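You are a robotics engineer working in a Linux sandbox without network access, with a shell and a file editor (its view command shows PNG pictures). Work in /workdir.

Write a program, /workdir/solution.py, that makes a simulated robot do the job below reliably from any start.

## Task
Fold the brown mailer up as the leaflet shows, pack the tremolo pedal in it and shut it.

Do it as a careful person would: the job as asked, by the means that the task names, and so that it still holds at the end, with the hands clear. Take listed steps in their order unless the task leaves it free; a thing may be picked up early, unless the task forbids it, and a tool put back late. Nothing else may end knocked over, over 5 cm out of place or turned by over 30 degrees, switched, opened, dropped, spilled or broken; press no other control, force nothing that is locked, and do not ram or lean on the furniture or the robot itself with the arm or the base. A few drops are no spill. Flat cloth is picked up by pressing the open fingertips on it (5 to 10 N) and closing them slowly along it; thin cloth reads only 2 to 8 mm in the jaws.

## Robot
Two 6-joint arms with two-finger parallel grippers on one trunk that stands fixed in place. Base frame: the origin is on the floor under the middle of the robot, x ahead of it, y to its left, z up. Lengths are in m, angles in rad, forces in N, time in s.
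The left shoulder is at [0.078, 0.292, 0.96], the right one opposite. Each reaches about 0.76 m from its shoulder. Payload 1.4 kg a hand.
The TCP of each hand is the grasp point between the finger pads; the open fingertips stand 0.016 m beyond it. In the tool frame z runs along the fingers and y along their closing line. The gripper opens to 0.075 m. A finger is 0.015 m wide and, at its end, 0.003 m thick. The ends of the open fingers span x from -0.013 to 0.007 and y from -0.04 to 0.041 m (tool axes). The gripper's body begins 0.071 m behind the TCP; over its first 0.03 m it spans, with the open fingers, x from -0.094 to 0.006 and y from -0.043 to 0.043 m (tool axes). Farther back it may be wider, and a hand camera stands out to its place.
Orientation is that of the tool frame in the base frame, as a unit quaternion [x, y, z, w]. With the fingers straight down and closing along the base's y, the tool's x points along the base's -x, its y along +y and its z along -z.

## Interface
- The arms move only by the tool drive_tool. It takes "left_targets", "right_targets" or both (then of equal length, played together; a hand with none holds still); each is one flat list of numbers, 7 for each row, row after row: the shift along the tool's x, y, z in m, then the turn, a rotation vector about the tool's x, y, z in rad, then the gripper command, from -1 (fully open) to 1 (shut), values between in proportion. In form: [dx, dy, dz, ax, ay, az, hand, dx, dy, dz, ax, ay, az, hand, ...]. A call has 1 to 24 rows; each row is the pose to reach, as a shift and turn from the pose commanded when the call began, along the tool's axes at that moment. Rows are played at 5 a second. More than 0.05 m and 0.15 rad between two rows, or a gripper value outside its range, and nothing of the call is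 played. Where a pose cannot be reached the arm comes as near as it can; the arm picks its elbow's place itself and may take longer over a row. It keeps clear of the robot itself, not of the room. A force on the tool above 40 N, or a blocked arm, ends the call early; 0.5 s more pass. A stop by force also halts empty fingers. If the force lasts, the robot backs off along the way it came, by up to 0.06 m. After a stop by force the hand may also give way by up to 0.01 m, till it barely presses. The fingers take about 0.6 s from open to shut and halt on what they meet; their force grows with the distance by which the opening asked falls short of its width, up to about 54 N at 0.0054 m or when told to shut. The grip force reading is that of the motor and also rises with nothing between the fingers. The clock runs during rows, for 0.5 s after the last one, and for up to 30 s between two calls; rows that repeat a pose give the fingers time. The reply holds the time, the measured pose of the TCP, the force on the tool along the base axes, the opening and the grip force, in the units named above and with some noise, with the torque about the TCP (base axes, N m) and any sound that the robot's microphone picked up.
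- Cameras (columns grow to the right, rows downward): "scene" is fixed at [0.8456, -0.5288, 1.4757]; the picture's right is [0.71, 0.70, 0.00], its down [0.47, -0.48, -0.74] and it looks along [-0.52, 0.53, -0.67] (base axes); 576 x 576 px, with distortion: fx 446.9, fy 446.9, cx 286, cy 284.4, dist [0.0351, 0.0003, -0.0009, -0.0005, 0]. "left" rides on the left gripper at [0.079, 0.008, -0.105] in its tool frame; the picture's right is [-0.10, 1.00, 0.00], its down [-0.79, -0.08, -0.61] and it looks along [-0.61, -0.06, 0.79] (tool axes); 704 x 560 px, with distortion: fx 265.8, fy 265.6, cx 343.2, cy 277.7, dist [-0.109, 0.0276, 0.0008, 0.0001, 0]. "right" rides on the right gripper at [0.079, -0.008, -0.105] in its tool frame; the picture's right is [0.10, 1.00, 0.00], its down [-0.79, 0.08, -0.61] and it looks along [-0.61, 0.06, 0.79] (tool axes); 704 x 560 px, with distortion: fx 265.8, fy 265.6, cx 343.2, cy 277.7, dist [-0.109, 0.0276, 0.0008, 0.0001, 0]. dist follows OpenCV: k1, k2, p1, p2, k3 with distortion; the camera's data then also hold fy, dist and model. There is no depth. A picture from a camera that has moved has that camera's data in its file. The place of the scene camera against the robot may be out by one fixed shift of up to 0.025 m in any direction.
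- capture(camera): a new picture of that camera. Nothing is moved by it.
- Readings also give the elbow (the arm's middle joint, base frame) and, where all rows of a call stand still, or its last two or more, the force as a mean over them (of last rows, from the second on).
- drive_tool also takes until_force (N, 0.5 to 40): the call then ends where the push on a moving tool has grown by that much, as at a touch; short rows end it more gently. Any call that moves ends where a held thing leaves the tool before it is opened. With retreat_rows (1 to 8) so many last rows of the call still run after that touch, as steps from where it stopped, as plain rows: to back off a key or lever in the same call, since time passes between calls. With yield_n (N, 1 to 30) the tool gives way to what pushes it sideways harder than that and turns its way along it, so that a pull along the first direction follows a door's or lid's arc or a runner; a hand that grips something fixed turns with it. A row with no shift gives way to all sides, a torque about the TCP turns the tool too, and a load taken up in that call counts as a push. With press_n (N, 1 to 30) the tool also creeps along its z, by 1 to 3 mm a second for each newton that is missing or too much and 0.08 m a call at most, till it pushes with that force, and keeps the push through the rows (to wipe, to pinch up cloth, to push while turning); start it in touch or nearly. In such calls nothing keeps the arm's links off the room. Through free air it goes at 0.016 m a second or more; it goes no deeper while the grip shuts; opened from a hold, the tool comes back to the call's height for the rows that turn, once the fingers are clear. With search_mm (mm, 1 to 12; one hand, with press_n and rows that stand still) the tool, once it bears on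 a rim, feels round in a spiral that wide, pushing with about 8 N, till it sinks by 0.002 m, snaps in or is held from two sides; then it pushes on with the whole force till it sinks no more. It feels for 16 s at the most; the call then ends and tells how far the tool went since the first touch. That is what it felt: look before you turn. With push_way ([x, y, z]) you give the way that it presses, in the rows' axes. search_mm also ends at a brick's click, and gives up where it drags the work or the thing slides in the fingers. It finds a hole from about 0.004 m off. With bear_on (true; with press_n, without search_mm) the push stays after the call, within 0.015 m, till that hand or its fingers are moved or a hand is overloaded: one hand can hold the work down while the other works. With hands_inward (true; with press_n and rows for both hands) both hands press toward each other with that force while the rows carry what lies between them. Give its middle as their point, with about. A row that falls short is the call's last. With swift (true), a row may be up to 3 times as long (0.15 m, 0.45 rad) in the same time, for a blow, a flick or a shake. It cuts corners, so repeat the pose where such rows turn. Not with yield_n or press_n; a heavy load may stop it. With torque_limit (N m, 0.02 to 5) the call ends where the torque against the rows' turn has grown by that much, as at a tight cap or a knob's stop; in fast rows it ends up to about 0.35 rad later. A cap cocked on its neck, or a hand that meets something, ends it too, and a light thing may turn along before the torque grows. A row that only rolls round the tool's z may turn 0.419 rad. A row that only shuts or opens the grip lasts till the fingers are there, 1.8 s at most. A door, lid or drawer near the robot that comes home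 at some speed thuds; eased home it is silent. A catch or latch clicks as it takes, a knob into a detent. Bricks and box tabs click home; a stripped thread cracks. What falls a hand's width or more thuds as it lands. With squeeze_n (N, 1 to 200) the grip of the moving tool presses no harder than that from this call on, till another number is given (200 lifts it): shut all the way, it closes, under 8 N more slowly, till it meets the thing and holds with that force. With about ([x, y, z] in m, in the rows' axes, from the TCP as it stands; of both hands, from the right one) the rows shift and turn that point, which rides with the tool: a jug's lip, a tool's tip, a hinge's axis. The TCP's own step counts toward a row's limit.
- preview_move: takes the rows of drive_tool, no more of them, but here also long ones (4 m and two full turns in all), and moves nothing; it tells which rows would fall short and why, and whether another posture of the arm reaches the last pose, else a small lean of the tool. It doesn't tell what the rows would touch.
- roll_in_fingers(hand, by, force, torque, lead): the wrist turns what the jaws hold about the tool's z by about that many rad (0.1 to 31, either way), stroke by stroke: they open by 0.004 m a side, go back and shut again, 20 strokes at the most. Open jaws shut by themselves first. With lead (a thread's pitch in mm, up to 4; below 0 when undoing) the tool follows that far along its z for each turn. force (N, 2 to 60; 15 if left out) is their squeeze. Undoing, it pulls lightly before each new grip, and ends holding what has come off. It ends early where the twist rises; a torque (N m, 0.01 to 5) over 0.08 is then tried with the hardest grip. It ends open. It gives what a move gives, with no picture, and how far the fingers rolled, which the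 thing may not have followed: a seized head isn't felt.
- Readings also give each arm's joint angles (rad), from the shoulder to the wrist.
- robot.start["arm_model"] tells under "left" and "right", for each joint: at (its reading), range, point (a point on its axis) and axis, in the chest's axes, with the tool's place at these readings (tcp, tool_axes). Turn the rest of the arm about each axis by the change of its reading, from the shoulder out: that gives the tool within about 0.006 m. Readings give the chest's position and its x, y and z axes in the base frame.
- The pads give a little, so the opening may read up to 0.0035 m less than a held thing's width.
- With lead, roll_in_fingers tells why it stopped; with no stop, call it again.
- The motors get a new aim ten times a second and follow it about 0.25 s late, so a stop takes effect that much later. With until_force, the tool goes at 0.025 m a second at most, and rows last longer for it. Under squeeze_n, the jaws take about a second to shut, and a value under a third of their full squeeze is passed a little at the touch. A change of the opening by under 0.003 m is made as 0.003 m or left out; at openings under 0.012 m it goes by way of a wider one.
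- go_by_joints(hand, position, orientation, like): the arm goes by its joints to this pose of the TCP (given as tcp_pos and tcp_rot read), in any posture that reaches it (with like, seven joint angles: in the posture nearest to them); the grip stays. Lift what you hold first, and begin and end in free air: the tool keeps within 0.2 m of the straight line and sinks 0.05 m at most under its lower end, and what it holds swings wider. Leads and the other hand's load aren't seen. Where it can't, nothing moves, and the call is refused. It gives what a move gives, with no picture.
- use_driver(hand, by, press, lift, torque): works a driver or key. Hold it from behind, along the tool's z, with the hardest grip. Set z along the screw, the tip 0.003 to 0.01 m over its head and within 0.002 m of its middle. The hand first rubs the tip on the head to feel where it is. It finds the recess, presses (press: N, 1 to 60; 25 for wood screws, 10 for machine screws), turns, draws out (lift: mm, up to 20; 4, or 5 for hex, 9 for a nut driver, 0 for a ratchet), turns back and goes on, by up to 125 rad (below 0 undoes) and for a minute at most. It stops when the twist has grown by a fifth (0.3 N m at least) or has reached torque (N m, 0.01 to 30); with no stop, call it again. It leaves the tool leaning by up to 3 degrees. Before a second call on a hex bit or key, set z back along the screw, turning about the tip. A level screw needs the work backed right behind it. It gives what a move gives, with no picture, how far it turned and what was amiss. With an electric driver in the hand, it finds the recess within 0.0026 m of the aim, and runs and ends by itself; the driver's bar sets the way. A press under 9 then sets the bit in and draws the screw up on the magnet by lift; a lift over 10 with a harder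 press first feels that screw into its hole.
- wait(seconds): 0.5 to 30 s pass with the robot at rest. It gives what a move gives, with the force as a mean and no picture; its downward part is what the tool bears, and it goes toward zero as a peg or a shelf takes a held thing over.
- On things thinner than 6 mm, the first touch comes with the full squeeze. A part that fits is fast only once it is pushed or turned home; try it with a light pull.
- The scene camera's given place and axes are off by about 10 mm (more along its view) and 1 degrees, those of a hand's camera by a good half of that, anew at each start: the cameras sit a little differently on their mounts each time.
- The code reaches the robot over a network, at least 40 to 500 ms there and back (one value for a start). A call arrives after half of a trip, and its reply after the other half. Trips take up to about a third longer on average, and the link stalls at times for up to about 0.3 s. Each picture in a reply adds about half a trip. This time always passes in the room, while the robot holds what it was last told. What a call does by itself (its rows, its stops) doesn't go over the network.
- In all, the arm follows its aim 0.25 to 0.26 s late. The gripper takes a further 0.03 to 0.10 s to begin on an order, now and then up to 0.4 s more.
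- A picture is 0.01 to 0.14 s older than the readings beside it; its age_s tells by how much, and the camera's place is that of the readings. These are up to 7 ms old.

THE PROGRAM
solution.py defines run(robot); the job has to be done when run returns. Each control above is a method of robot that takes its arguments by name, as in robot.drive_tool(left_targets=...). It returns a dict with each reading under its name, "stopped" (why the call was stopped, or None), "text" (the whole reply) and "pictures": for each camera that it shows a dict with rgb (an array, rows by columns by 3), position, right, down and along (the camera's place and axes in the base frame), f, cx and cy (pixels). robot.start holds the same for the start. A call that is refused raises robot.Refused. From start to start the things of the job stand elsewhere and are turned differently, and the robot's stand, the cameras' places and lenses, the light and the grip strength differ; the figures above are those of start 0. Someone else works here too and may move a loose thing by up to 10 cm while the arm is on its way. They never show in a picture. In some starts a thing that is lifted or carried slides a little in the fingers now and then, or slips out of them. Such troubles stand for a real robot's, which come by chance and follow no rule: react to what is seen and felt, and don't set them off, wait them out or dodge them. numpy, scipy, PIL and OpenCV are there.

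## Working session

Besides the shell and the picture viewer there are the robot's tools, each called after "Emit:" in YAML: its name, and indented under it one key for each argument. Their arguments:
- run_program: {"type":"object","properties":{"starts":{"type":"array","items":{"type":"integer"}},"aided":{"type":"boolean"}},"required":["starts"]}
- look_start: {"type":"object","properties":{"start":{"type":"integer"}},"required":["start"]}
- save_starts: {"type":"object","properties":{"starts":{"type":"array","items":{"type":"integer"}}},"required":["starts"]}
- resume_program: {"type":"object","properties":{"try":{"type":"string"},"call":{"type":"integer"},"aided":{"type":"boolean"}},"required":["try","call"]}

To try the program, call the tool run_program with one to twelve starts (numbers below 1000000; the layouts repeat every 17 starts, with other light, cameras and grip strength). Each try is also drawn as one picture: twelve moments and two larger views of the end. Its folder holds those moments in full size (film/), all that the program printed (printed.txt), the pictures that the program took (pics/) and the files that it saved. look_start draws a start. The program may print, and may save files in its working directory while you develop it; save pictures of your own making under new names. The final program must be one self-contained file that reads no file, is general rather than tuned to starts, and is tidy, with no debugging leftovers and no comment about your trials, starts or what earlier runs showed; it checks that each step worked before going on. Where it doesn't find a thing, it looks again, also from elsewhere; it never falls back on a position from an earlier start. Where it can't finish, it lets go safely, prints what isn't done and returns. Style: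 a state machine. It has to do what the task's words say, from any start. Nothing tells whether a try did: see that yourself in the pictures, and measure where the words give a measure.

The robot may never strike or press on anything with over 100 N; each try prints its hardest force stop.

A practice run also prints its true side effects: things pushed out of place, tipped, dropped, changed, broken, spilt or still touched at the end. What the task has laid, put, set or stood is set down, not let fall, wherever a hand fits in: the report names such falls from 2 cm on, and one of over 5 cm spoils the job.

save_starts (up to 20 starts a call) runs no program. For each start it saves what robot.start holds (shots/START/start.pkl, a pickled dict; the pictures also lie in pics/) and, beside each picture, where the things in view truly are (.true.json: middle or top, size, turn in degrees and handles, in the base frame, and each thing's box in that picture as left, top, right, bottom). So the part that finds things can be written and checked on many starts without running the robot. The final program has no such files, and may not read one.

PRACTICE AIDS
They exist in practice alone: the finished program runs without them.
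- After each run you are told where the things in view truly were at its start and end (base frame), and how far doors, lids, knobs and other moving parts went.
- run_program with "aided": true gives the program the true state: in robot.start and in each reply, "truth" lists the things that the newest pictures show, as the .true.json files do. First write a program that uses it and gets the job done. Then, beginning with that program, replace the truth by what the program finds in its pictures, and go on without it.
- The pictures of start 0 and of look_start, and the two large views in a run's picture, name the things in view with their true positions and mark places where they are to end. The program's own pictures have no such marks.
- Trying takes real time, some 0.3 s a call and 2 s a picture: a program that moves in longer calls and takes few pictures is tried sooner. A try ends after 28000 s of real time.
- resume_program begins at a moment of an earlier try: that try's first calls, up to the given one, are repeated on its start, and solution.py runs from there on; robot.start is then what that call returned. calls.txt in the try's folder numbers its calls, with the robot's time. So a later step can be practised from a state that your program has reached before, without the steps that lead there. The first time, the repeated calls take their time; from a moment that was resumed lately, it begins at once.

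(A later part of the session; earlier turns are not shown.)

```bash
cd /workdir; cat dev/src/c_handling.py dev/src/e_job.py
```

```text
# ---------------------------------------------------------------- moving the pedal and the flat blank

GRIP = np.array([0, 0, 19])     # of the fingertips, in the pedal's frame
PACKING_LEANS = (32, 40, 22, 12)


def slant(R):
    """The way up and back along the fingers, for each mm of height."""
    return np.r_[-R[:2, 2] / max(-R[2, 2], 0.95), 1]


def in_the_way(pedal):
    """Whether the pedal lies where the mailer is folded."""
    corners = apply(state_pose(pedal), [(x, y, 0) for x in (-22, 22) for y in (-47, 47)])
    return corners[:, 0].min() < 555 or corners[:, 1].max() > -90


class Handling(Eyes):
    """Takes and sets down the pedal, and slides the flat blank."""

    def __init__(self, robot):
        super().__init__(robot)
        self.taken_from = None      # the pedal's frame and the hand's lean in it, while it is held

    def rest(self):
        """Take the hands to the sides of the mailer."""
        self.box = self.station()
        self.move([Way([0, -175, 115], tilt(12))], [Way([0, 175, 115], tilt(-12))], settle=1)
        if self.adrift:
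            self.reset_commands()

    def choose_grasp(self):
        """The pedal's frame, either way round, with the hand's lean along it and across it that suits the arm best."""
        def merit(grasp):
            frame, along, across = grasp
            R = tilt(along, across, 90)
            room = min(self.arms[RIGHT].room_at(frame @ pose(GRIP + height * slant(R), R)) for height in (0, 70))
            return min(room, 12) - 0.4 * abs(across) - 0.05 * abs(along - 32) - 3 * (along not in PACKING_LEANS)

        return max(((state_pose(self.pedal) @ pose(R=rz(flip)), along, across) for flip in (0, 180)
                    for along in (*PACKING_LEANS, 48, 0) for across in (0, -10, 10, -18, 18)), key=merit)

    def take_pedal(self):
        """Pick the pedal up by its long sides; tells whether it is held in a way that suits the box."""
        self.side = RIGHT
        for _ in range(4):
            self.box, along, across = self.choose_grasp()
            R, seen = tilt(along, across, 90), state_pose(self.pedal)
            self.move([Way(GRIP + 70 * slant(R), R, 72)], settle=1)
            if not self.spot_pedal():
                raise Hitch("the pedal is no longer where it was seen")
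            if near(seen, state_pose(self.pedal), 12, 12):
                break
        else:
            raise Hitch("the pedal does not lie still")
        self.box = state_pose(self.pedal) @ inverse(seen) @ self.box
        self.move([Way(GRIP + 45 * slant(R), R)])
        self.move([Way(GRIP)], step=6, until_force=15)
        self.move([Way(width=0), Way(), Way()])
        self.taken_from = self.box, along
        self.carry([Way(GRIP + [0, 0, 18], force=[0, 0, 1.5])], step=10)
        return along in PACKING_LEANS and not across

    def carry(self, ways, **options):
        self.move(ways, **options)
        if not 38 < self.work.opening < 49:
            self.taken_from = None
            raise Hitch("the pedal is not in the hand")

    def put_pedal(self, frame, along):
        self.box, R = frame, tilt(along, 0, 90)
        self.carry([Way(GRIP + [0, 0, 18], R)], step=18)
        self.carry([Way(GRIP, force=[0, 0, -1])], step=6, settle=1)
        self.taken_from, self.pedal = None, pose_state(frame)
        self.move([Way(width=68, force=[0, 0, 0]), Way(), Way(), Way(GRIP + 70 * slant(R))], step=15)

    def park_pedal(self, picture):
        """Set the held pedal on bare table beside the work, with its length toward the right shoulder."""
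        footprint = [(x, y, 0) for x in range(-45, 46, 10) for y in range(-60, 61, 10)]

        def cost(frame):
            pixels = picture.project(apply(frame, footprint))
            taken = (picture.sample(MAILER, pixels) > -0.5) & (picture.sample(PEDAL, pixels) < 0)
            return 600 * taken.mean() + np.hypot(frame[0, 3] - 620, frame[1, 3] + 175)

        frame = min((flat_pose(x, y, -78) for x in (610, 620, 630) for y in range(-205, -124, 10)), key=cost)
        self.put_pedal(frame, max(self.taken_from[1], 32))

    def slide_blank(self):
        """Press on the flat blank with both hands, and slide it toward the place where it is folded."""
        start = self.box
        shift, turn = (FLAT_PLACE - start)[:2, 3], heading(inverse(start) @ FLAT_PLACE)
        part = 1 if abs(turn) < 45 else 0.5
        count = int(part * (np.linalg.norm(shift) + 3 * abs(turn)) / 25) + 2
        path = [flat_pose(*(start[:2, 3] + t * shift), heading(start) + t * turn) for t in np.linspace(0, part, count)]

        def options(side):
            """Tracks of points to press on, with the hand's lean and the room that the arm has."""
            for u, v in ((25, 115), (30, 162), (25, 50), (75, 100), (150, 50)):
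                track = np.array([apply(inverse(TABLE) @ frame, [u, side * v, CARD]) for frame in path])
                x, y, _ = track.T
                space = min(x.min() - 220, 520 - x.max(), 800 - (x + y).max()) / 3
                for R in (tilt(-side * 8, 0, -side * 70), tilt(-side * 22, -12, -side * 90)):
                    yield track, R, min(space, *(self.arms[side].room_at(TABLE @ pose(p, R))
                                                 for p in (track[0] + [0, 0, 70], track[count // 2], track[-1])))

        def merit(pair):
            (right, _, right_room), (left, _, left_room) = pair
            return (min(right_room, 20) + min(left_room, 20) + min((left - right)[:, 1].min() - 180, 0) / 3
                    + np.linalg.norm(left[0] - right[0]) / 100)

        tracks, leans, _ = zip(*max(product(options(RIGHT), options(LEFT)), key=merit))
        self.box, self.side, self.mailer = TABLE, RIGHT, {**self.mailer, **pose_state(path[-1])}
        arms, press = (self.work, self.hold), np.array([0, 0, -11])
        self.move(*[[Way(track[0] + [0, 0, 45], R, 0)] for track, R in zip(tracks, leans)])
        self.move(*[[Way(track[0] + [0, 0, 6]), Way(track[0], force=0.6 * press)] for track in tracks], step=15, settle=1)
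        tracks = [track - [0, 0, arm.lag()[2]] for track, arm in zip(tracks, arms)]
        drags = [2 * (track[1] - track[0]) / max(np.linalg.norm(track[1] - track[0]), 4) for track in tracks]
        for k in (*range(1, count), -1, -1):
            self.move(*[[Way(track[k], force=press + drag)] for track, drag in zip(tracks, drags)], step=12, settle=1)
            drags = [np.clip(drag + 0.2 * arm.lag(), [-6, -6, 0], [6, 6, 0]) for drag, arm in zip(drags, arms)]
        self.move(*[[Way(force=0.7 * press), Way(force=[0, 0, 0]), Way(track[-1] + [0, 0, 70])] for track in tracks], step=15)
# ---------------------------------------------------------------- the state machine

class Job(Folding):
    """One method for each state. It does its step, checks the outcome, and raises Hitch if that is wrong."""

    def survey(self):
        self.calibrate(VIEWS[0:1] + VIEWS[3:6:2] + VIEWS[8:])

    def full_survey(self):
        self.calibrate(VIEWS)

    def clear_pedal(self):
        picture = self.find_pedal()
        if in_the_way(self.pedal):
            self.take_pedal()
            self.park_pedal(picture)
            self.find_pedal()
            require(not in_the_way(self.pedal), "the pedal still lies in the way")

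    def place_blank(self):
        self.look()
        for slides in range(7):
            if near(self.box, FLAT_PLACE, 6 + 1.5 * slides, 2 + 0.4 * slides):
                return
            self.slide_blank()
            self.rest()
            self.look()
        raise Hitch("the blank would not slide into place")

    def measure(self):
        self.calibrate(VIEWS)
        require(near(self.box, FLAT_PLACE, 20, 6), "the blank is not in its place")

    def open_way(self):
        wing = "wing", self.side
        if self.mailer[wing] < 15 and self.mailer["back"] < 15:
            require(near(self.box, FLAT_PLACE, 20, 6), "the blank is not in its place")
            self.expected = {wing: 27}
            self.lift_wing()
            self.look()
            require(self.mailer[wing] > 15, "the wing did not come up")

    def back_wall(self):
        if self.mailer["back"] < 62:
            self.expected = {"back": 79, ("back ear", LEFT): -15, ("back ear", RIGHT): -15}
            self.raise_back()
            self.rest()
            self.look()
            require(self.mailer["back"] >= 62, "the back wall did not stay up")

    def start_front_wall(self):
        if self.mailer["front"] < 38:
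            self.expected = {"front": 54, "back": min(self.mailer["back"], 74)}
            self.lift_front()
            self.rest()
            self.look()
            require(self.mailer["front"] >= 38, "the front wall did not come up")

    def front_wall(self):
        if self.mailer["front"] < 74:
            self.expected = {"front": 85, ("front ear", LEFT): -12, ("front ear", RIGHT): -12}
            self.raise_front()
            self.take_view((-30, -160, 110), tilt(40, 0, 90))
            self.look()
            require(self.mailer["front"] >= 74, "the front wall did not stay up")

    def ears(self):
        self.hold_front()
        if self.mailer["wing", self.side] > 12:
            self.expected = {("wing", self.side): -4}
            self.flatten_wing()
            self.look()
        ears = dict.fromkeys((("front ear", self.side), ("back ear", self.side)), 91)
        self.expected = {**ears, "back": self.mailer["back"] - 8 * (not self.locked)}
        self.fold_ear(-1)
        self.fold_ear(1)
        self.set_ears()
        self.look()
        require(min(self.mailer[ear] for ear in ears) > 10, "an ear still sticks out")
        self.mailer.update(ears)

    def side_up(self):
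        outer, top, inner = ((key, self.side) for key in ("outer", "top", "inner"))
        if self.mailer[outer] + self.mailer[top] < 30:
            self.hold_front(22)
            self.expected = {outer: 35, top: 36, inner: 18}
            self.raise_side()
            self.look()
            require(self.mailer[outer] + self.mailer[top] >= 30, "the side did not come up")

    def side_locked(self):
        outer, top, inner = ((key, self.side) for key in ("outer", "top", "inner"))
        self.hold_front()
        stands = self.mailer[outer] > 80 and self.mailer[top] + self.mailer[inner] > 160
        if self.mailer["back"] < 84 and not stands:
            self.expected = {"back": 88}
            self.square_back()
            self.look()
        self.expected, self.clicked = {outer: 90, top: 85, inner: 95}, False
        if stands:
            self.move([Way([-20, -150, 110], tilt(0, -32), 30), Way([-20, -80, 85]), Way([-3, -80, 30])], step=15)
        else:
            self.roll_side()
        self.seat_side()
        require(self.clicked or stands, "the side did not click home")
        locked = {**self.expected, "front": 90, "back": 89, ("front ear", self.side): 90, ("back ear", self.side): 90}
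        self.mailer.update(locked)
        self.locked.update(locked)
        self.expected = {}

    def change_hands(self):
        self.look()
        self.hold_front()
        self.release_front()
        self.move([Way([-20, -170, 115], tilt(38, 0, 90))], [Way([-30, 165, 110])], settle=1)
        self.look()

    def free_box(self):
        self.release_front()
        self.rest()
        self.look()

    def pack_pedal(self):
        if not self.pedal_in_box():
            picture = self.find_pedal()
            if not self.take_pedal():
                self.park_pedal(picture)
                require(self.take_pedal(), "the pedal cannot be taken in a way that suits the box")
            self.lower_pedal()
            require(self.pedal_in_box(), "the pedal is not in the box")
        self.packed = True
        self.look()

    def wing(self):
        self.hold_front()
        self.expected = {("wing", self.side): 90}
        followed = self.fold_wing()
        self.look()
        require(followed and self.mailer["wing", self.side] > 70, "the wing did not stay in")

    def tuck(self):
        if self.mailer["tuck"] < 25:
            self.hold_front()
            self.expected = {"tuck": 40}
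            self.bend_tuck()
            self.mailer["tuck"] = 40

    def lid(self):
        if self.mailer["lid"] > 62 and self.mailer["tuck"] > 80:
            self.expected = {"lid": 90, "tuck": 90}
            self.press_lid()
        else:
            require(self.mailer["lid"] < 25, "the lid stands half open")
            self.hold_front()
            self.expected = {"lid": 90, "tuck": 90}
            self.fold_tuck()
            self.close_lid()
        self.rest()
        self.take_view((-10, -155, 80), tilt(52))
        self.call("wait", seconds=4)
        self.look()
        require(self.mailer["lid"] > 84 and self.mailer["tuck"] > 80, "the lid did not stay shut")
        self.rest()

    def withdraw(self):
        """Set down what is held, and draw both hands out of the mailer."""
        held, self.taken_from = self.taken_from, None
        if held and self.arms[RIGHT].opening > 38:
            self.side = RIGHT
            self.put_pedal(*held)
        self.box = self.station()
        for self.side in sorted((LEFT, RIGHT), key=lambda side: self.arms[side].row.force[2], reverse=True):
            T = self.to_box(self.work.row.goal)
            u, v, z = T[:3, 3] - np.clip(90 - T[2, 3], 0, 60) * T[:3, 2]
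            self.move([Way(force=[0, 0, 0])], squeeze_n=200)
            self.move([Way(width=max(self.work.row.width, 22 * (self.work.opening > 1))), Way(), Way([u, v, z]),
                       Way([np.clip(u, -60, 100), min(v, -175), max(z, 115)])], step=15)
        self.rest()

    def recover(self):
        """Get the hands clear and see how the mailer stands; tells whether that worked."""
        for _ in range(3):
            with suppress(Hitch, self.robot.Refused):
                self.withdraw()
                if self.calibrated:
                    self.look_around()
                return True
        return False


# Each state: the side that works in it, its method, the state that follows it, and the one after a hitch.
STATES = {
    "survey": (RIGHT, "survey", "clear pedal", "full survey"),
    "full survey": (RIGHT, "full_survey", "clear pedal", "full survey"),
    "clear pedal": (RIGHT, "clear_pedal", "place blank", "clear pedal"),
    "place blank": (RIGHT, "place_blank", "measure", "place blank"),
    "measure": (RIGHT, "measure", "open way", "place blank"),
    "open way": (LEFT, "open_way", "back wall", "place blank"),
    "back wall": (LEFT, "back_wall", "start front wall", "open way"),
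    "start front wall": (RIGHT, "start_front_wall", "front wall", "start front wall"),
    "front wall": (RIGHT, "front_wall", "right ears", "start front wall"),
    "right ears": (RIGHT, "ears", "right side up", "right ears"),
    "right side up": (RIGHT, "side_up", "right side locked", "right side up"),
    "right side locked": (RIGHT, "side_locked", "change hands", "right side up"),
    "change hands": (RIGHT, "change_hands", "left ears", "change hands"),
    "left ears": (LEFT, "ears", "left side up", "left ears"),
    "left side up": (LEFT, "side_up", "left side locked", "left side up"),
    "left side locked": (LEFT, "side_locked", "free box", "left side up"),
    "free box": (LEFT, "free_box", "pack pedal", "free box"),
    "pack pedal": (RIGHT, "pack_pedal", "left wing", "pack pedal"),
    "left wing": (LEFT, "wing", "free box again", "left wing"),
    "free box again": (LEFT, "free_box", "right wing", "free box again"),
    "right wing": (RIGHT, "wing", "tuck", "right wing"),
    "tuck": (RIGHT, "tuck", "lid", "tuck"),
    "lid": (RIGHT, "lid", None, "lid"),
}
TRIES = 4


def run(robot):
    job, state, hitches = Job(robot), "survey", Counter()
    while state:
        job.side, method, following, again = STATES[state]
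        try:
            getattr(job, method)()
            state = following
        except (Hitch, robot.Refused) as hitch:
            print(f"{state}: {hitch}")
            hitches[state] += 1
            if not job.recover() or hitches[state] == TRIES:
                print("Not done:", ", ".join(list(STATES)[list(STATES).index(state):]))
                return
            state = again
    print("The mailer is folded, packed and shut.")
```

```bash
cd /workdir; cat dev/src/d_folding.py
```

```text
# ---------------------------------------------------------------- folding

FOLD_PLACE = {RIGHT: flat_pose(400, 78, 8), LEFT: flat_pose(420, 20, 0)}    # where each side is best reached


def on_wall(end, angle, v, radius=45.0, off=3.0):
    """A point beside the outer face of the front (end -1) or the back (end 1) wall."""
    a = np.radians(angle)
    return np.array([end * (WALL_U + radius * np.cos(a) + off * np.sin(a)), v,
                     CARD / 2 + radius * np.sin(a) - off * np.cos(a)])


def square_to_wall(end, angle, push, along=0.0):
    """A force that folds that wall, with a part toward its crease."""
    a = np.radians(angle)
    return [-end * (push * np.sin(a) + along * np.cos(a)), 0, push * np.cos(a) - along * np.sin(a)]


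def straddle(lid, lean, tuck, push, along, depth=28.0):
    """One fingertip on the lid, at that depth from the tuck's crease; the other holds the tuck at its angle."""
    a, off = np.radians([lid, lid - lean])
    out, normal = np.array([-np.sin(a), 0, np.cos(a)]), np.array([np.cos(a), 0, np.sin(a)])
    width = 44 if tuck is None else depth * (np.sin(off) + np.cos(off) * np.tan(np.radians(180 - tuck) - off)) + 3
    return Way([WALL_U, -22, HEIGHT + CARD / 2] + (LID_END - WALL_END - depth) * out + 2 * normal,
               ry(-lean) @ tilt(30 - lean / 5, 0, 90), width, -push * normal - along * out, finger=-1)


def require(condition, complaint):
    if not condition:
        raise Hitch(complaint)


class Folding(Handling):
    """The strokes that fold the card. One hand works, the other holds the mailer down."""

    def __init__(self, robot):
        super().__init__(robot)
        self.packed = False

    def press(self, u, v, R, force):
        self.move(hold=[Way([u, v, 0] + min(80, self.where(self.hold)[2]) * slant(R), R, 0), Way([u, v, CARD + 3]),
                        Way(force=[0, 0, -force])], step=15)

    def let_go(self, height=80):
        T = self.to_box(self.hold.row.goal)
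        self.move(hold=[Way(force=[0, 0, 0]), Way(T[:3, 3] + height * slant(T[:3, :3]))])

    def hold_front(self, force=15):
        """Pinch the front wall, which sets it upright; by it, slide the box to its place and press it down."""
        if not self.hold.row.force.any():
            lean, z, width = (45, 42, 26) if self.packed else (41, 35, 44)
            R, p = tilt(-lean, 0, -90), np.array([-WALL_U, 34, z])
            self.move(hold=[Way(p + (110 - z) * slant(R), R, width)])
            self.move(hold=[Way(p)], step=12)
            self.move(hold=[Way(width=0), Way(), Way(), Way(force=[0, 0, -force])])
            require(1 < self.hold.opening < 6, "the front wall is not between the fingers")
            self.mailer["front"] = 90
            self.look()
        place = FOLD_PLACE[LEFT if self.locked else RIGHT]
        if not near(self.box, place, 22, 7):
            self.drag_box(place)
            self.look()
        if abs(self.hold.row.force[2] + force) > 1:
            self.move(hold=[Way(force=[0, 0, -force])])

    def release_front(self):
        if self.hold.row.force.any():
            self.move(hold=[Way(force=[0, 0, 0]), Way(width=22), Way()])
            self.let_go(60)

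    def drag_box(self, target):
        """Slide the box by its pinched front wall, with the other hand beside it."""
        held, beside = (self.to_box(arm.row.goal) for arm in (self.hold, self.work))
        self.move(hold=[Way(force=[0, 0, -2])])
        self.box = target
        self.mailer.update(pose_state(target))
        self.move([Way(beside[:3, 3])], [Way(held[:3, 3], held[:3, :3])], step=10, turn=3, settle=1)

    def get_under(self, place, direction=0):
        """Lift a flat flap by friction on its edge, and roll the fingertip's other corner under it."""
        frame = rz(direction)

        def corner(inward, z, R=None, force=None):
            return Way(np.r_[place, 0] + frame @ [0, inward, z], R if R is None else frame @ R, 40,
                       force and frame @ force, finger=-1, x=-6)

        self.move([corner(-11, 30, tilt(8, 2, turn=8)), corner(-11, 7)])
        self.move([corner(-11, -5)], step=4, settle=1)
        table = self.where(self.work, -1, -6)[2] + 0.6
        z = table + 8
        self.move([corner(0, table, force=[0, 2, -6]), *[corner(0, table, force=[0, 5.5, -6])] * 2,
                   corner(0, table, force=[0, 5.5, 0]), corner(0.5, z, force=[0, 5.5, 1]),
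                   corner(1, z, tilt(10, -26, turn=8)), corner(1, z, tilt(28, -26), [0, 4.5, 1]),
                   corner(1, z, tilt(48, -25, turn=-3), [0, 3.5, 1])], step=4, turn=6)
        return table

    def lift_wing(self):
        """Bend a wing up a little, which lets the fingers in under the lid."""
        def under(angle, force):
            a = np.radians(angle)
            return Way([142, -WING_V - 30 * np.cos(a), 2 + 30 * np.sin(a)], force=force, finger=-1)

        self.press(85, 10, tilt(-15, -15), 22)
        table = self.get_under([137.5, -116.6], -32)
        self.move([Way([141, -104, table + 8], tilt(52, -22, turn=-15), force=[0, 2, 0], finger=-1),
                   under(35, [0, 2, 2]), under(58, [0, 2, 1]), Way(), Way(), under(25, [0, 0, 0]),
                   Way([138, -135, 14], finger=-1), Way([120, -160, 60])], step=6)
        self.let_go()

    def raise_back(self):
        """Fold lid and back wall over together, far enough that they spring back to upright."""
        def under(angle, push=2.8, R=None, v=-56, radius=84, along=0):
            return Way(on_wall(1, angle, v, radius, 5), R, None, square_to_wall(1, angle, push, along))

        self.press(-20, 42, tilt(-52, 0, 184, 39), 24)
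        self.move([Way([122, -140, 25], tilt(54, -8, turn=-42), 0)])
        self.move([Way([126, -128, 7]), Way([134, -100, 6]), Way([133, -84, 6], tilt(56, -8, turn=-30), force=[0, 0, 1.5]),
                   under(12, 2.5, tilt(62, -5, turn=-18), -78), under(24, 2.8, tilt(70, 0, turn=-8), -70),
                   under(36, 2.8, tilt(68, 4), -60)], step=8)
        self.move([under(48, R=tilt(60, 8)), under(60, R=tilt(54, 12)), under(75), under(90), under(105, R=tilt(54, 5)),
                   under(120, 3.4, tilt(54, -5), radius=72), under(136, 3.8, tilt(54, -12), radius=68, along=2.5)], step=10)
        self.move(hold=[Way([-20, 46, 6], force=[0, 0, 0]), Way([-36, 84, 8]), Way([-36, 84, 3], force=[0, 0, -12])], step=15)
        self.move([under(144, 8, radius=68, along=3), under(153, 12, radius=68, along=4)], step=8)
        self.call("wait", seconds=8)
        self.move([under(135, 2, radius=70), under(115, 1, tilt(54, 5)), under(90, 0, tilt(54, 15)), under(74, 0),
                   Way([85, -150, 100], tilt(45, 0, turn=-20)), Way([10, -190, 130], tilt(12))])
        self.move(hold=[Way(force=[0, 0, 0]), Way([-30, 110, 60])])

    def lift_front(self):
        """Tip the blank back by its lid, pinch the front wall as it rises, and fold it up against the table."""
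        back = self.mailer["back"]

        def on_lid(angle):
            return Way(on_wall(1, angle, 15, 180, -4))

        def pinch(angle, shift=0, width=None, force=None, radius=42):
            return Way(on_wall(-1, angle, -42, radius, 0) + [shift, 0, 0], ry(max(angle - 90, -39)) @ tilt(40, 0, 90),
                       width, force)

        self.move(work=[Way([-60, -150, 110], tilt(30, 0, 90)), pinch(50, -9, 36, radius=85)],
                  hold=[Way([-10, 110, 180], tilt(-20, -15, -90), 0), on_lid(back + 12)])
        self.move(hold=[on_lid(min(back - 21, 55))], step=8, settle=1)
        self.move([pinch(45, -9), pinch(45, -9, 12), Way()], step=8)
        self.move(hold=[on_lid(back + 12), Way([-10, 130, 180])], step=12)
        self.move([pinch(45, -9, 0), Way(), Way(), pinch(48, -9, force=[0, 0, -7])], step=8)
        require(1 < self.work.opening < 9, "the front wall was missed")
        self.move([pinch(angle) for angle in (60, 75, 90, 103)], step=8)
        self.move([pinch(85), pinch(62, force=[0, 0, -1])], step=8)
        self.box = FOLD_PLACE[RIGHT] @ pose([-12, 0, 0])
        self.mailer.update(pose_state(FOLD_PLACE[RIGHT]))
        self.move([pinch(60), pinch(58, force=[0, 0, 0]), pinch(58, width=36), pinch(58, radius=85),
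                   Way([-70, -120, 100])], step=8, turn=3)

    def raise_front(self):
        """Fold the front wall over, far enough that it springs back to upright."""
        def under(angle, push=4.8, R=None, along=0):
            return Way(on_wall(-1, angle, -37, 49, 4), R, None, square_to_wall(-1, angle, push, along))

        self.move(hold=[Way([0, 70, 100], tilt(-19, -18, -90))])
        self.press(32, 42, tilt(-19, -18, -90), 22)
        self.move([Way([-102, -75, 90], tilt(50, 0, 130, -56), 0)])
        self.move([Way([-102, -45, 65]), under(30, 0)], [Way(R=tilt(-19, -4, -90))], step=10)
        self.move([under(45, 0, tilt(54, 0, 140, -58)), under(60, 3), under(75, R=tilt(60, 0, 145, -54)), under(90),
                   under(105, R=tilt(60, 0, 155, -44)), under(120), under(128, along=2)], step=7)
        self.move(hold=[Way(force=[0, 0, -12])])
        self.move([under(144, 6, tilt(60, 0, 160, -38), along=3), under(150, 8, along=4)], step=4)
        self.call("wait", seconds=8)
        self.move([under(135, 2), under(115, 1), under(90, 0), under(72, 0), Way([-85, -60, 80])])
        self.move(hold=[Way(R=tilt(-15, -17, -90))])
        self.let_go()

    def flatten_wing(self):
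        """Push the wing that served to lift the lid back out of the hand's way."""
        self.move([Way([-5, -150, 110], tilt(55, 0, 0, -14), 0)])
        self.move([Way([-5, -106, 110]), Way([40, -108, 110]), Way([66, -100, 110]), Way(), Way(),
                   Way([30, -112, 110]), Way([0, -160, 100])], step=12)

    def fold_ear(self, end):
        def round_crease(angle, R=None, radius=30, z=18):
            a = np.radians(angle)
            return Way([end * (WALL_U + 1 - radius * np.sin(a)), -EAR_V - radius * np.cos(a), z], R)

        behind = end * (WALL_U + 28 + 36 / np.tan(np.radians(self.mailer["back" if end > 0 else "front"])))
        if end > 0:
            first, last = tilt(55, -6, 0, -8), tilt(58, -8, 0, -18)
            self.move([Way([0, -160, 70], first, 0), Way([behind - 8, -140, 30])])
        else:
            first, last = tilt(38, -22, 90), tilt(38, -4, 90)
            self.move([Way([0, -150, 80], first, 0), Way([behind, -140, 60])])
        self.move([Way([behind, -108, 20]), round_crease(-25), round_crease(5), round_crease(30), round_crease(50, first, 32),
                   round_crease(75, last, 33), round_crease(100, radius=33)], step=8, settle=1)
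        self.move([round_crease(70), round_crease(40, None, 50, 30), Way([0, -150, 60])])

    def set_ears(self):
        """Spread both ears nearly flat against their walls, so that they spring back to a right angle."""
        self.move([Way([0, -140, 40], tilt(38, 0, 90), 44)])
        self.move([Way([0, -118, 14]), Way([0, -90, 14]), Way([0, -75, 14], width=50), Way([0, -64, 13], width=60),
                   Way([0, -59, 12], width=68), Way([0, -57, 12], width=75)], step=8, settle=12)
        self.move([Way([0, -62, 14], width=50), Way([0, -85, 14], width=40), Way([0, -120, 20]), Way([0, -170, 90])], step=10)

    def raise_side(self):
        """Pinch the inner wall and break all three creases of the side by it."""
        def on_inner(outer, inner, back=-28, **rest):
            a, b = np.radians([outer, inner])
            reach = OUTER_V + HEIGHT * np.cos(a) + 38 * np.cos(b)
            return Way([-12, -reach, CARD / 2 + HEIGHT * np.sin(a) + 38 * np.sin(b)], tilt(min(60, 90 - inner), back), **rest)

        table = self.get_under([-12, -SIDE_END])
        self.move([Way([-12, 16 - SIDE_END, table + 9], force=[0, 1, 0], finger=-1, x=-6)], step=4)
        self.move([on_inner(3, 25, -25, force=[0, 0, 0], finger=-1), Way(width=0, finger=-1), Way(), Way(), Way()], step=8)
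        require(1 < self.work.opening < 6, "the side was missed")
        self.move([on_inner(2, 30, -25, force=[0, 7, 0]), on_inner(2, 45), on_inner(2, 65), on_inner(2, 78)], step=8)
        self.move([on_inner(0, inner, force=[0, -6, -8]) for inner in (82, 100, 113)], step=8)
        self.move([on_inner(outer, inner, force=[0, 0, 0]) for outer, inner in ((15, 108), (35, 105), (60, 105))], step=8)
        self.move([on_inner(33, 90), Way(width=30), Way([-12, -140, 115]), Way([-12, -185, 110], tilt(20, -28))])

    def square_back(self):
        """Push the lid forward, so that the back wall stands upright for the side to lock."""
        behind = WALL_U + 20 + 152 / np.tan(np.radians(self.mailer["back"] - 5))
        self.move([Way([20, -180, 150], tilt(55, 0, 0, -14), 0), Way([behind, -135, 155]), Way([behind, -52, 152])])
        self.move([Way([90, -52, 160]), Way([42, -52, 165]), Way(), Way()], step=10)
        self.move([Way([75, -54, 168]), Way([75, -135, 170]), Way([0, -215, 110], tilt(45, -20))], step=15)

    def roll_side(self):
        """Roll the side over the ears."""
        def inner(v, z, lean, width):
            return Way([-3, v, z], tilt(lean, -32), width, finger=1)

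        self.move([Way([-3, -185, 40], tilt(55, -32), 0), Way([-3, -150, 14]), Way([-3, -125, 15]), Way([-3, -100, 28]),
                   Way([-3, -85, 32], force=[0, 2, 0]), Way(), Way([-3, -150, 35], force=[0, 0, 0])], step=12)
        self.move([inner(-150, 78, 62, 58), inner(-110, 78, 62, 58), inner(-88, 78, 62, 58), inner(-66, 74, 56, 52),
                   inner(-52, 67, 44, 49), inner(-44, 58, 33, 49), inner(-41, 45, 15, 46), inner(-44, 30, 3, 41),
                   inner(-51, 20, 0, 34)], step=9)
        self.move([inner(-60, 14, 0, 25), inner(-68, 14, 0, 17)], step=8)

    def seat_side(self):
        """With the fingers astride the rolled side, squeeze it lightly and stroke it down till its tab clicks."""
        for squeeze in (10, 16):
            self.move([Way([-3, -80.3, 20], width=17)])
            self.move([Way(width=0), *[Way()] * 5], squeeze_n=squeeze)
            for z, push in ((15, 8), (11, 14), (8, 20)):
                done = self.clicked
                self.move([Way([-3, -80.3, z], force=[0, 0, -push])], step=3, settle=1)
                if done or self.work.felt[2] > 26:
                    break
            self.move([Way(force=[0, 0, -2])])
            self.move([Way(width=20, force=[0, 0, 0]), Way()], squeeze_n=200)
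            if self.clicked:
                break
        self.move([Way(width=26), Way([-20, -80, 75]), Way([-20, -170, 110], tilt(0, -32))])

    def lower_pedal(self):
        """Carry the held pedal over the side wall and set it on the box's floor."""
        self.box, R = state_pose(self.mailer), tilt(self.taken_from[1], 0, 90)
        self.carry([Way([-5, -190, 40], R)], step=18)
        self.carry([Way([-5, -150, 103]), Way([-4, 0, 103])], step=18)
        self.carry([Way([-3, 0, 60]), Way([-3, 0, 20], force=[0, 0, -1])], step=8, settle=1)
        self.taken_from, self.pedal = None, pose_state(self.box)
        self.move([Way(width=51, force=[0, 0, 0]), Way(), Way(), Way(np.array([-3, 0, 20]) + 80 * slant(R))], step=10)

    def fold_wing(self):
        """Push a wing round from behind, so far that it springs back to a right angle. The lid gives a little."""
        def behind(angle, R=None, push=3.5, radius=40, give=0):
            a = np.radians(angle)
            normal = np.array([np.cos(a), -np.sin(a), 0])
            return Way([WALL_U - give - radius * np.sin(a), -WING_V - radius * np.cos(a), 109] + 4 * normal,
                       R, None, -push * normal)

        self.move([Way([20, -175, 125], tilt(62, 0, 90, -5), 0), Way([68, -150, 115]), behind(-30, push=0, radius=38)])
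        self.move([behind(0, push=0, radius=38), behind(30, radius=38, give=5), behind(60, give=4),
                   behind(90, tilt(64, 0, 100, -20)), behind(120), behind(135, tilt(66, 0, 115, -34), radius=38)], step=8)
        followed = self.work.follows()
        self.move([behind(160, radius=36), behind(190, push=4, radius=36), *[Way()] * 4, behind(140, push=0),
                   behind(105, push=0), behind(75, push=0), Way([-15, -135, 120], tilt(45, 0, 70, -15)),
                   Way([-22, -110, 118], tilt(10))], step=12)
        return followed

    def bend_tuck(self):
        """Pinch the tuck flap and start its crease."""
        def pinch(angle, width=None, radius=28, v=-40, back=0):
            a = np.radians(angle)
            return Way([WALL_U + back - radius * np.sin(a), v, LID_END - WALL_U + CARD / 2 + radius * np.cos(a)],
                       ry(-angle) @ tilt(42, 0, 90), width)

        self.move([Way([30, -120, 225], tilt(42, 0, 90), 40), pinch(0, radius=70, v=-75), pinch(0)], step=15)
        self.move([pinch(0, 0), Way(), Way()])
        require(1 < self.work.opening < 6, "the tuck flap was missed")
        self.move([pinch(25), pinch(50, back=5), pinch(72, back=18)], step=8)
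        require(self.work.opening > 1, "the tuck flap slipped out")
        self.move([pinch(45), pinch(45, 30), pinch(42, radius=72, v=-60)], step=10)

    def fold_tuck(self):
        """Fold the tuck flap down, and keep it so with the fingers astride the lid's edge."""
        corner = np.array([WALL_U, -22, LID_END - WALL_U + CARD / 2])

        def on_edge(angle, push):
            a = np.radians(angle)
            return Way(corner + [18 - 52 * np.sin(a), 0, 1 + 52 * np.cos(a)], ry(-70) @ tilt(36, 0, 90), 20,
                       [0, 0, -push], finger=1)

        def on_face(angle, lean, width):
            a = np.radians(angle)
            out, normal = np.array([-np.sin(a), 0, np.cos(a)]), np.array([np.cos(a), 0, np.sin(a)])
            return Way(corner + 38 * out + 3 * normal, ry(-lean) @ tilt(30, 0, 90), width, -5 * normal, finger=1)

        self.move([Way(corner + [-25, -15, 65], ry(-60) @ tilt(36, 0, 90), 20, finger=1), on_edge(25, 0), on_edge(40, 0)], step=15)
        self.move([on_edge(55, 2), on_edge(70, 4), on_edge(85, 4.5), on_face(100, 55, 30), on_face(112, 30, 45),
                   on_face(120, 5, 46), straddle(0, 0, 126, 0, 5)], step=8)

    def brace_front(self):
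        """Set the closed fingers against the outside of the front wall, so that the box cannot slide forward."""
        self.release_front()
        self.move(hold=[Way([-60, 45, 82], tilt(-52, 0, -50, 35), 0), Way([-62, 25, 70], tilt(-60, 0, -15, 68)),
                        Way([-62, 15, 48])])
        self.move(hold=[Way([-56, 14, 39]), Way([-49, 14, 38], force=[1.5, 0, 0])], step=8)

    def close_lid(self):
        """Swing the lid down with the tuck held in, and press it home."""
        self.brace_front()
        try:
            for ways in ([straddle(3, 0, 126, 1, 3), straddle(20, 12, 125, 3, 3), straddle(40, 22, 122, 3.5, 3)],
                         [straddle(56, 32, 117, 3.5, 2), straddle(66, 26, 110, 4, 1)],
                         [straddle(73, 0, None, 4, 0), straddle(82, -8, None, 4, 0), straddle(90, -8, None, 8, 0)]):
                self.move(ways, step=8)
                require(self.work.follows(), "the lid does not follow")
            self.move([straddle(90, -8, None, 14, 0)], step=8, settle=15)
            self.move([Way(force=[0, 0, 0])])
        finally:
            T = self.to_box(self.work.row.goal)
            self.move([Way(width=60, force=[0, 0, 0]), Way(T[:3, 3] - 70 * T[:3, 2])], step=15)
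            self.move(hold=[Way([-62, 20, 50], force=[0, 0, 0]), Way([-62, 110, 95], tilt(-45, 0, -10, 45))])

    def press_lid(self):
        """Press a nearly shut lid down at its front edge, and keep it so while its crease sets."""
        self.move([Way([-32, -120, 115], tilt(20, 0, 90), 0), Way([-32, 0, 115])])
        self.move([Way([-32, 0, HEIGHT + CARD], force=[0, 0, -2]), Way(force=[0, 0, -12])], step=8)
        self.call("wait", seconds=15)
        self.move([Way(force=[0, 0, 0]), Way([-32, -20, 115])], step=15)
```

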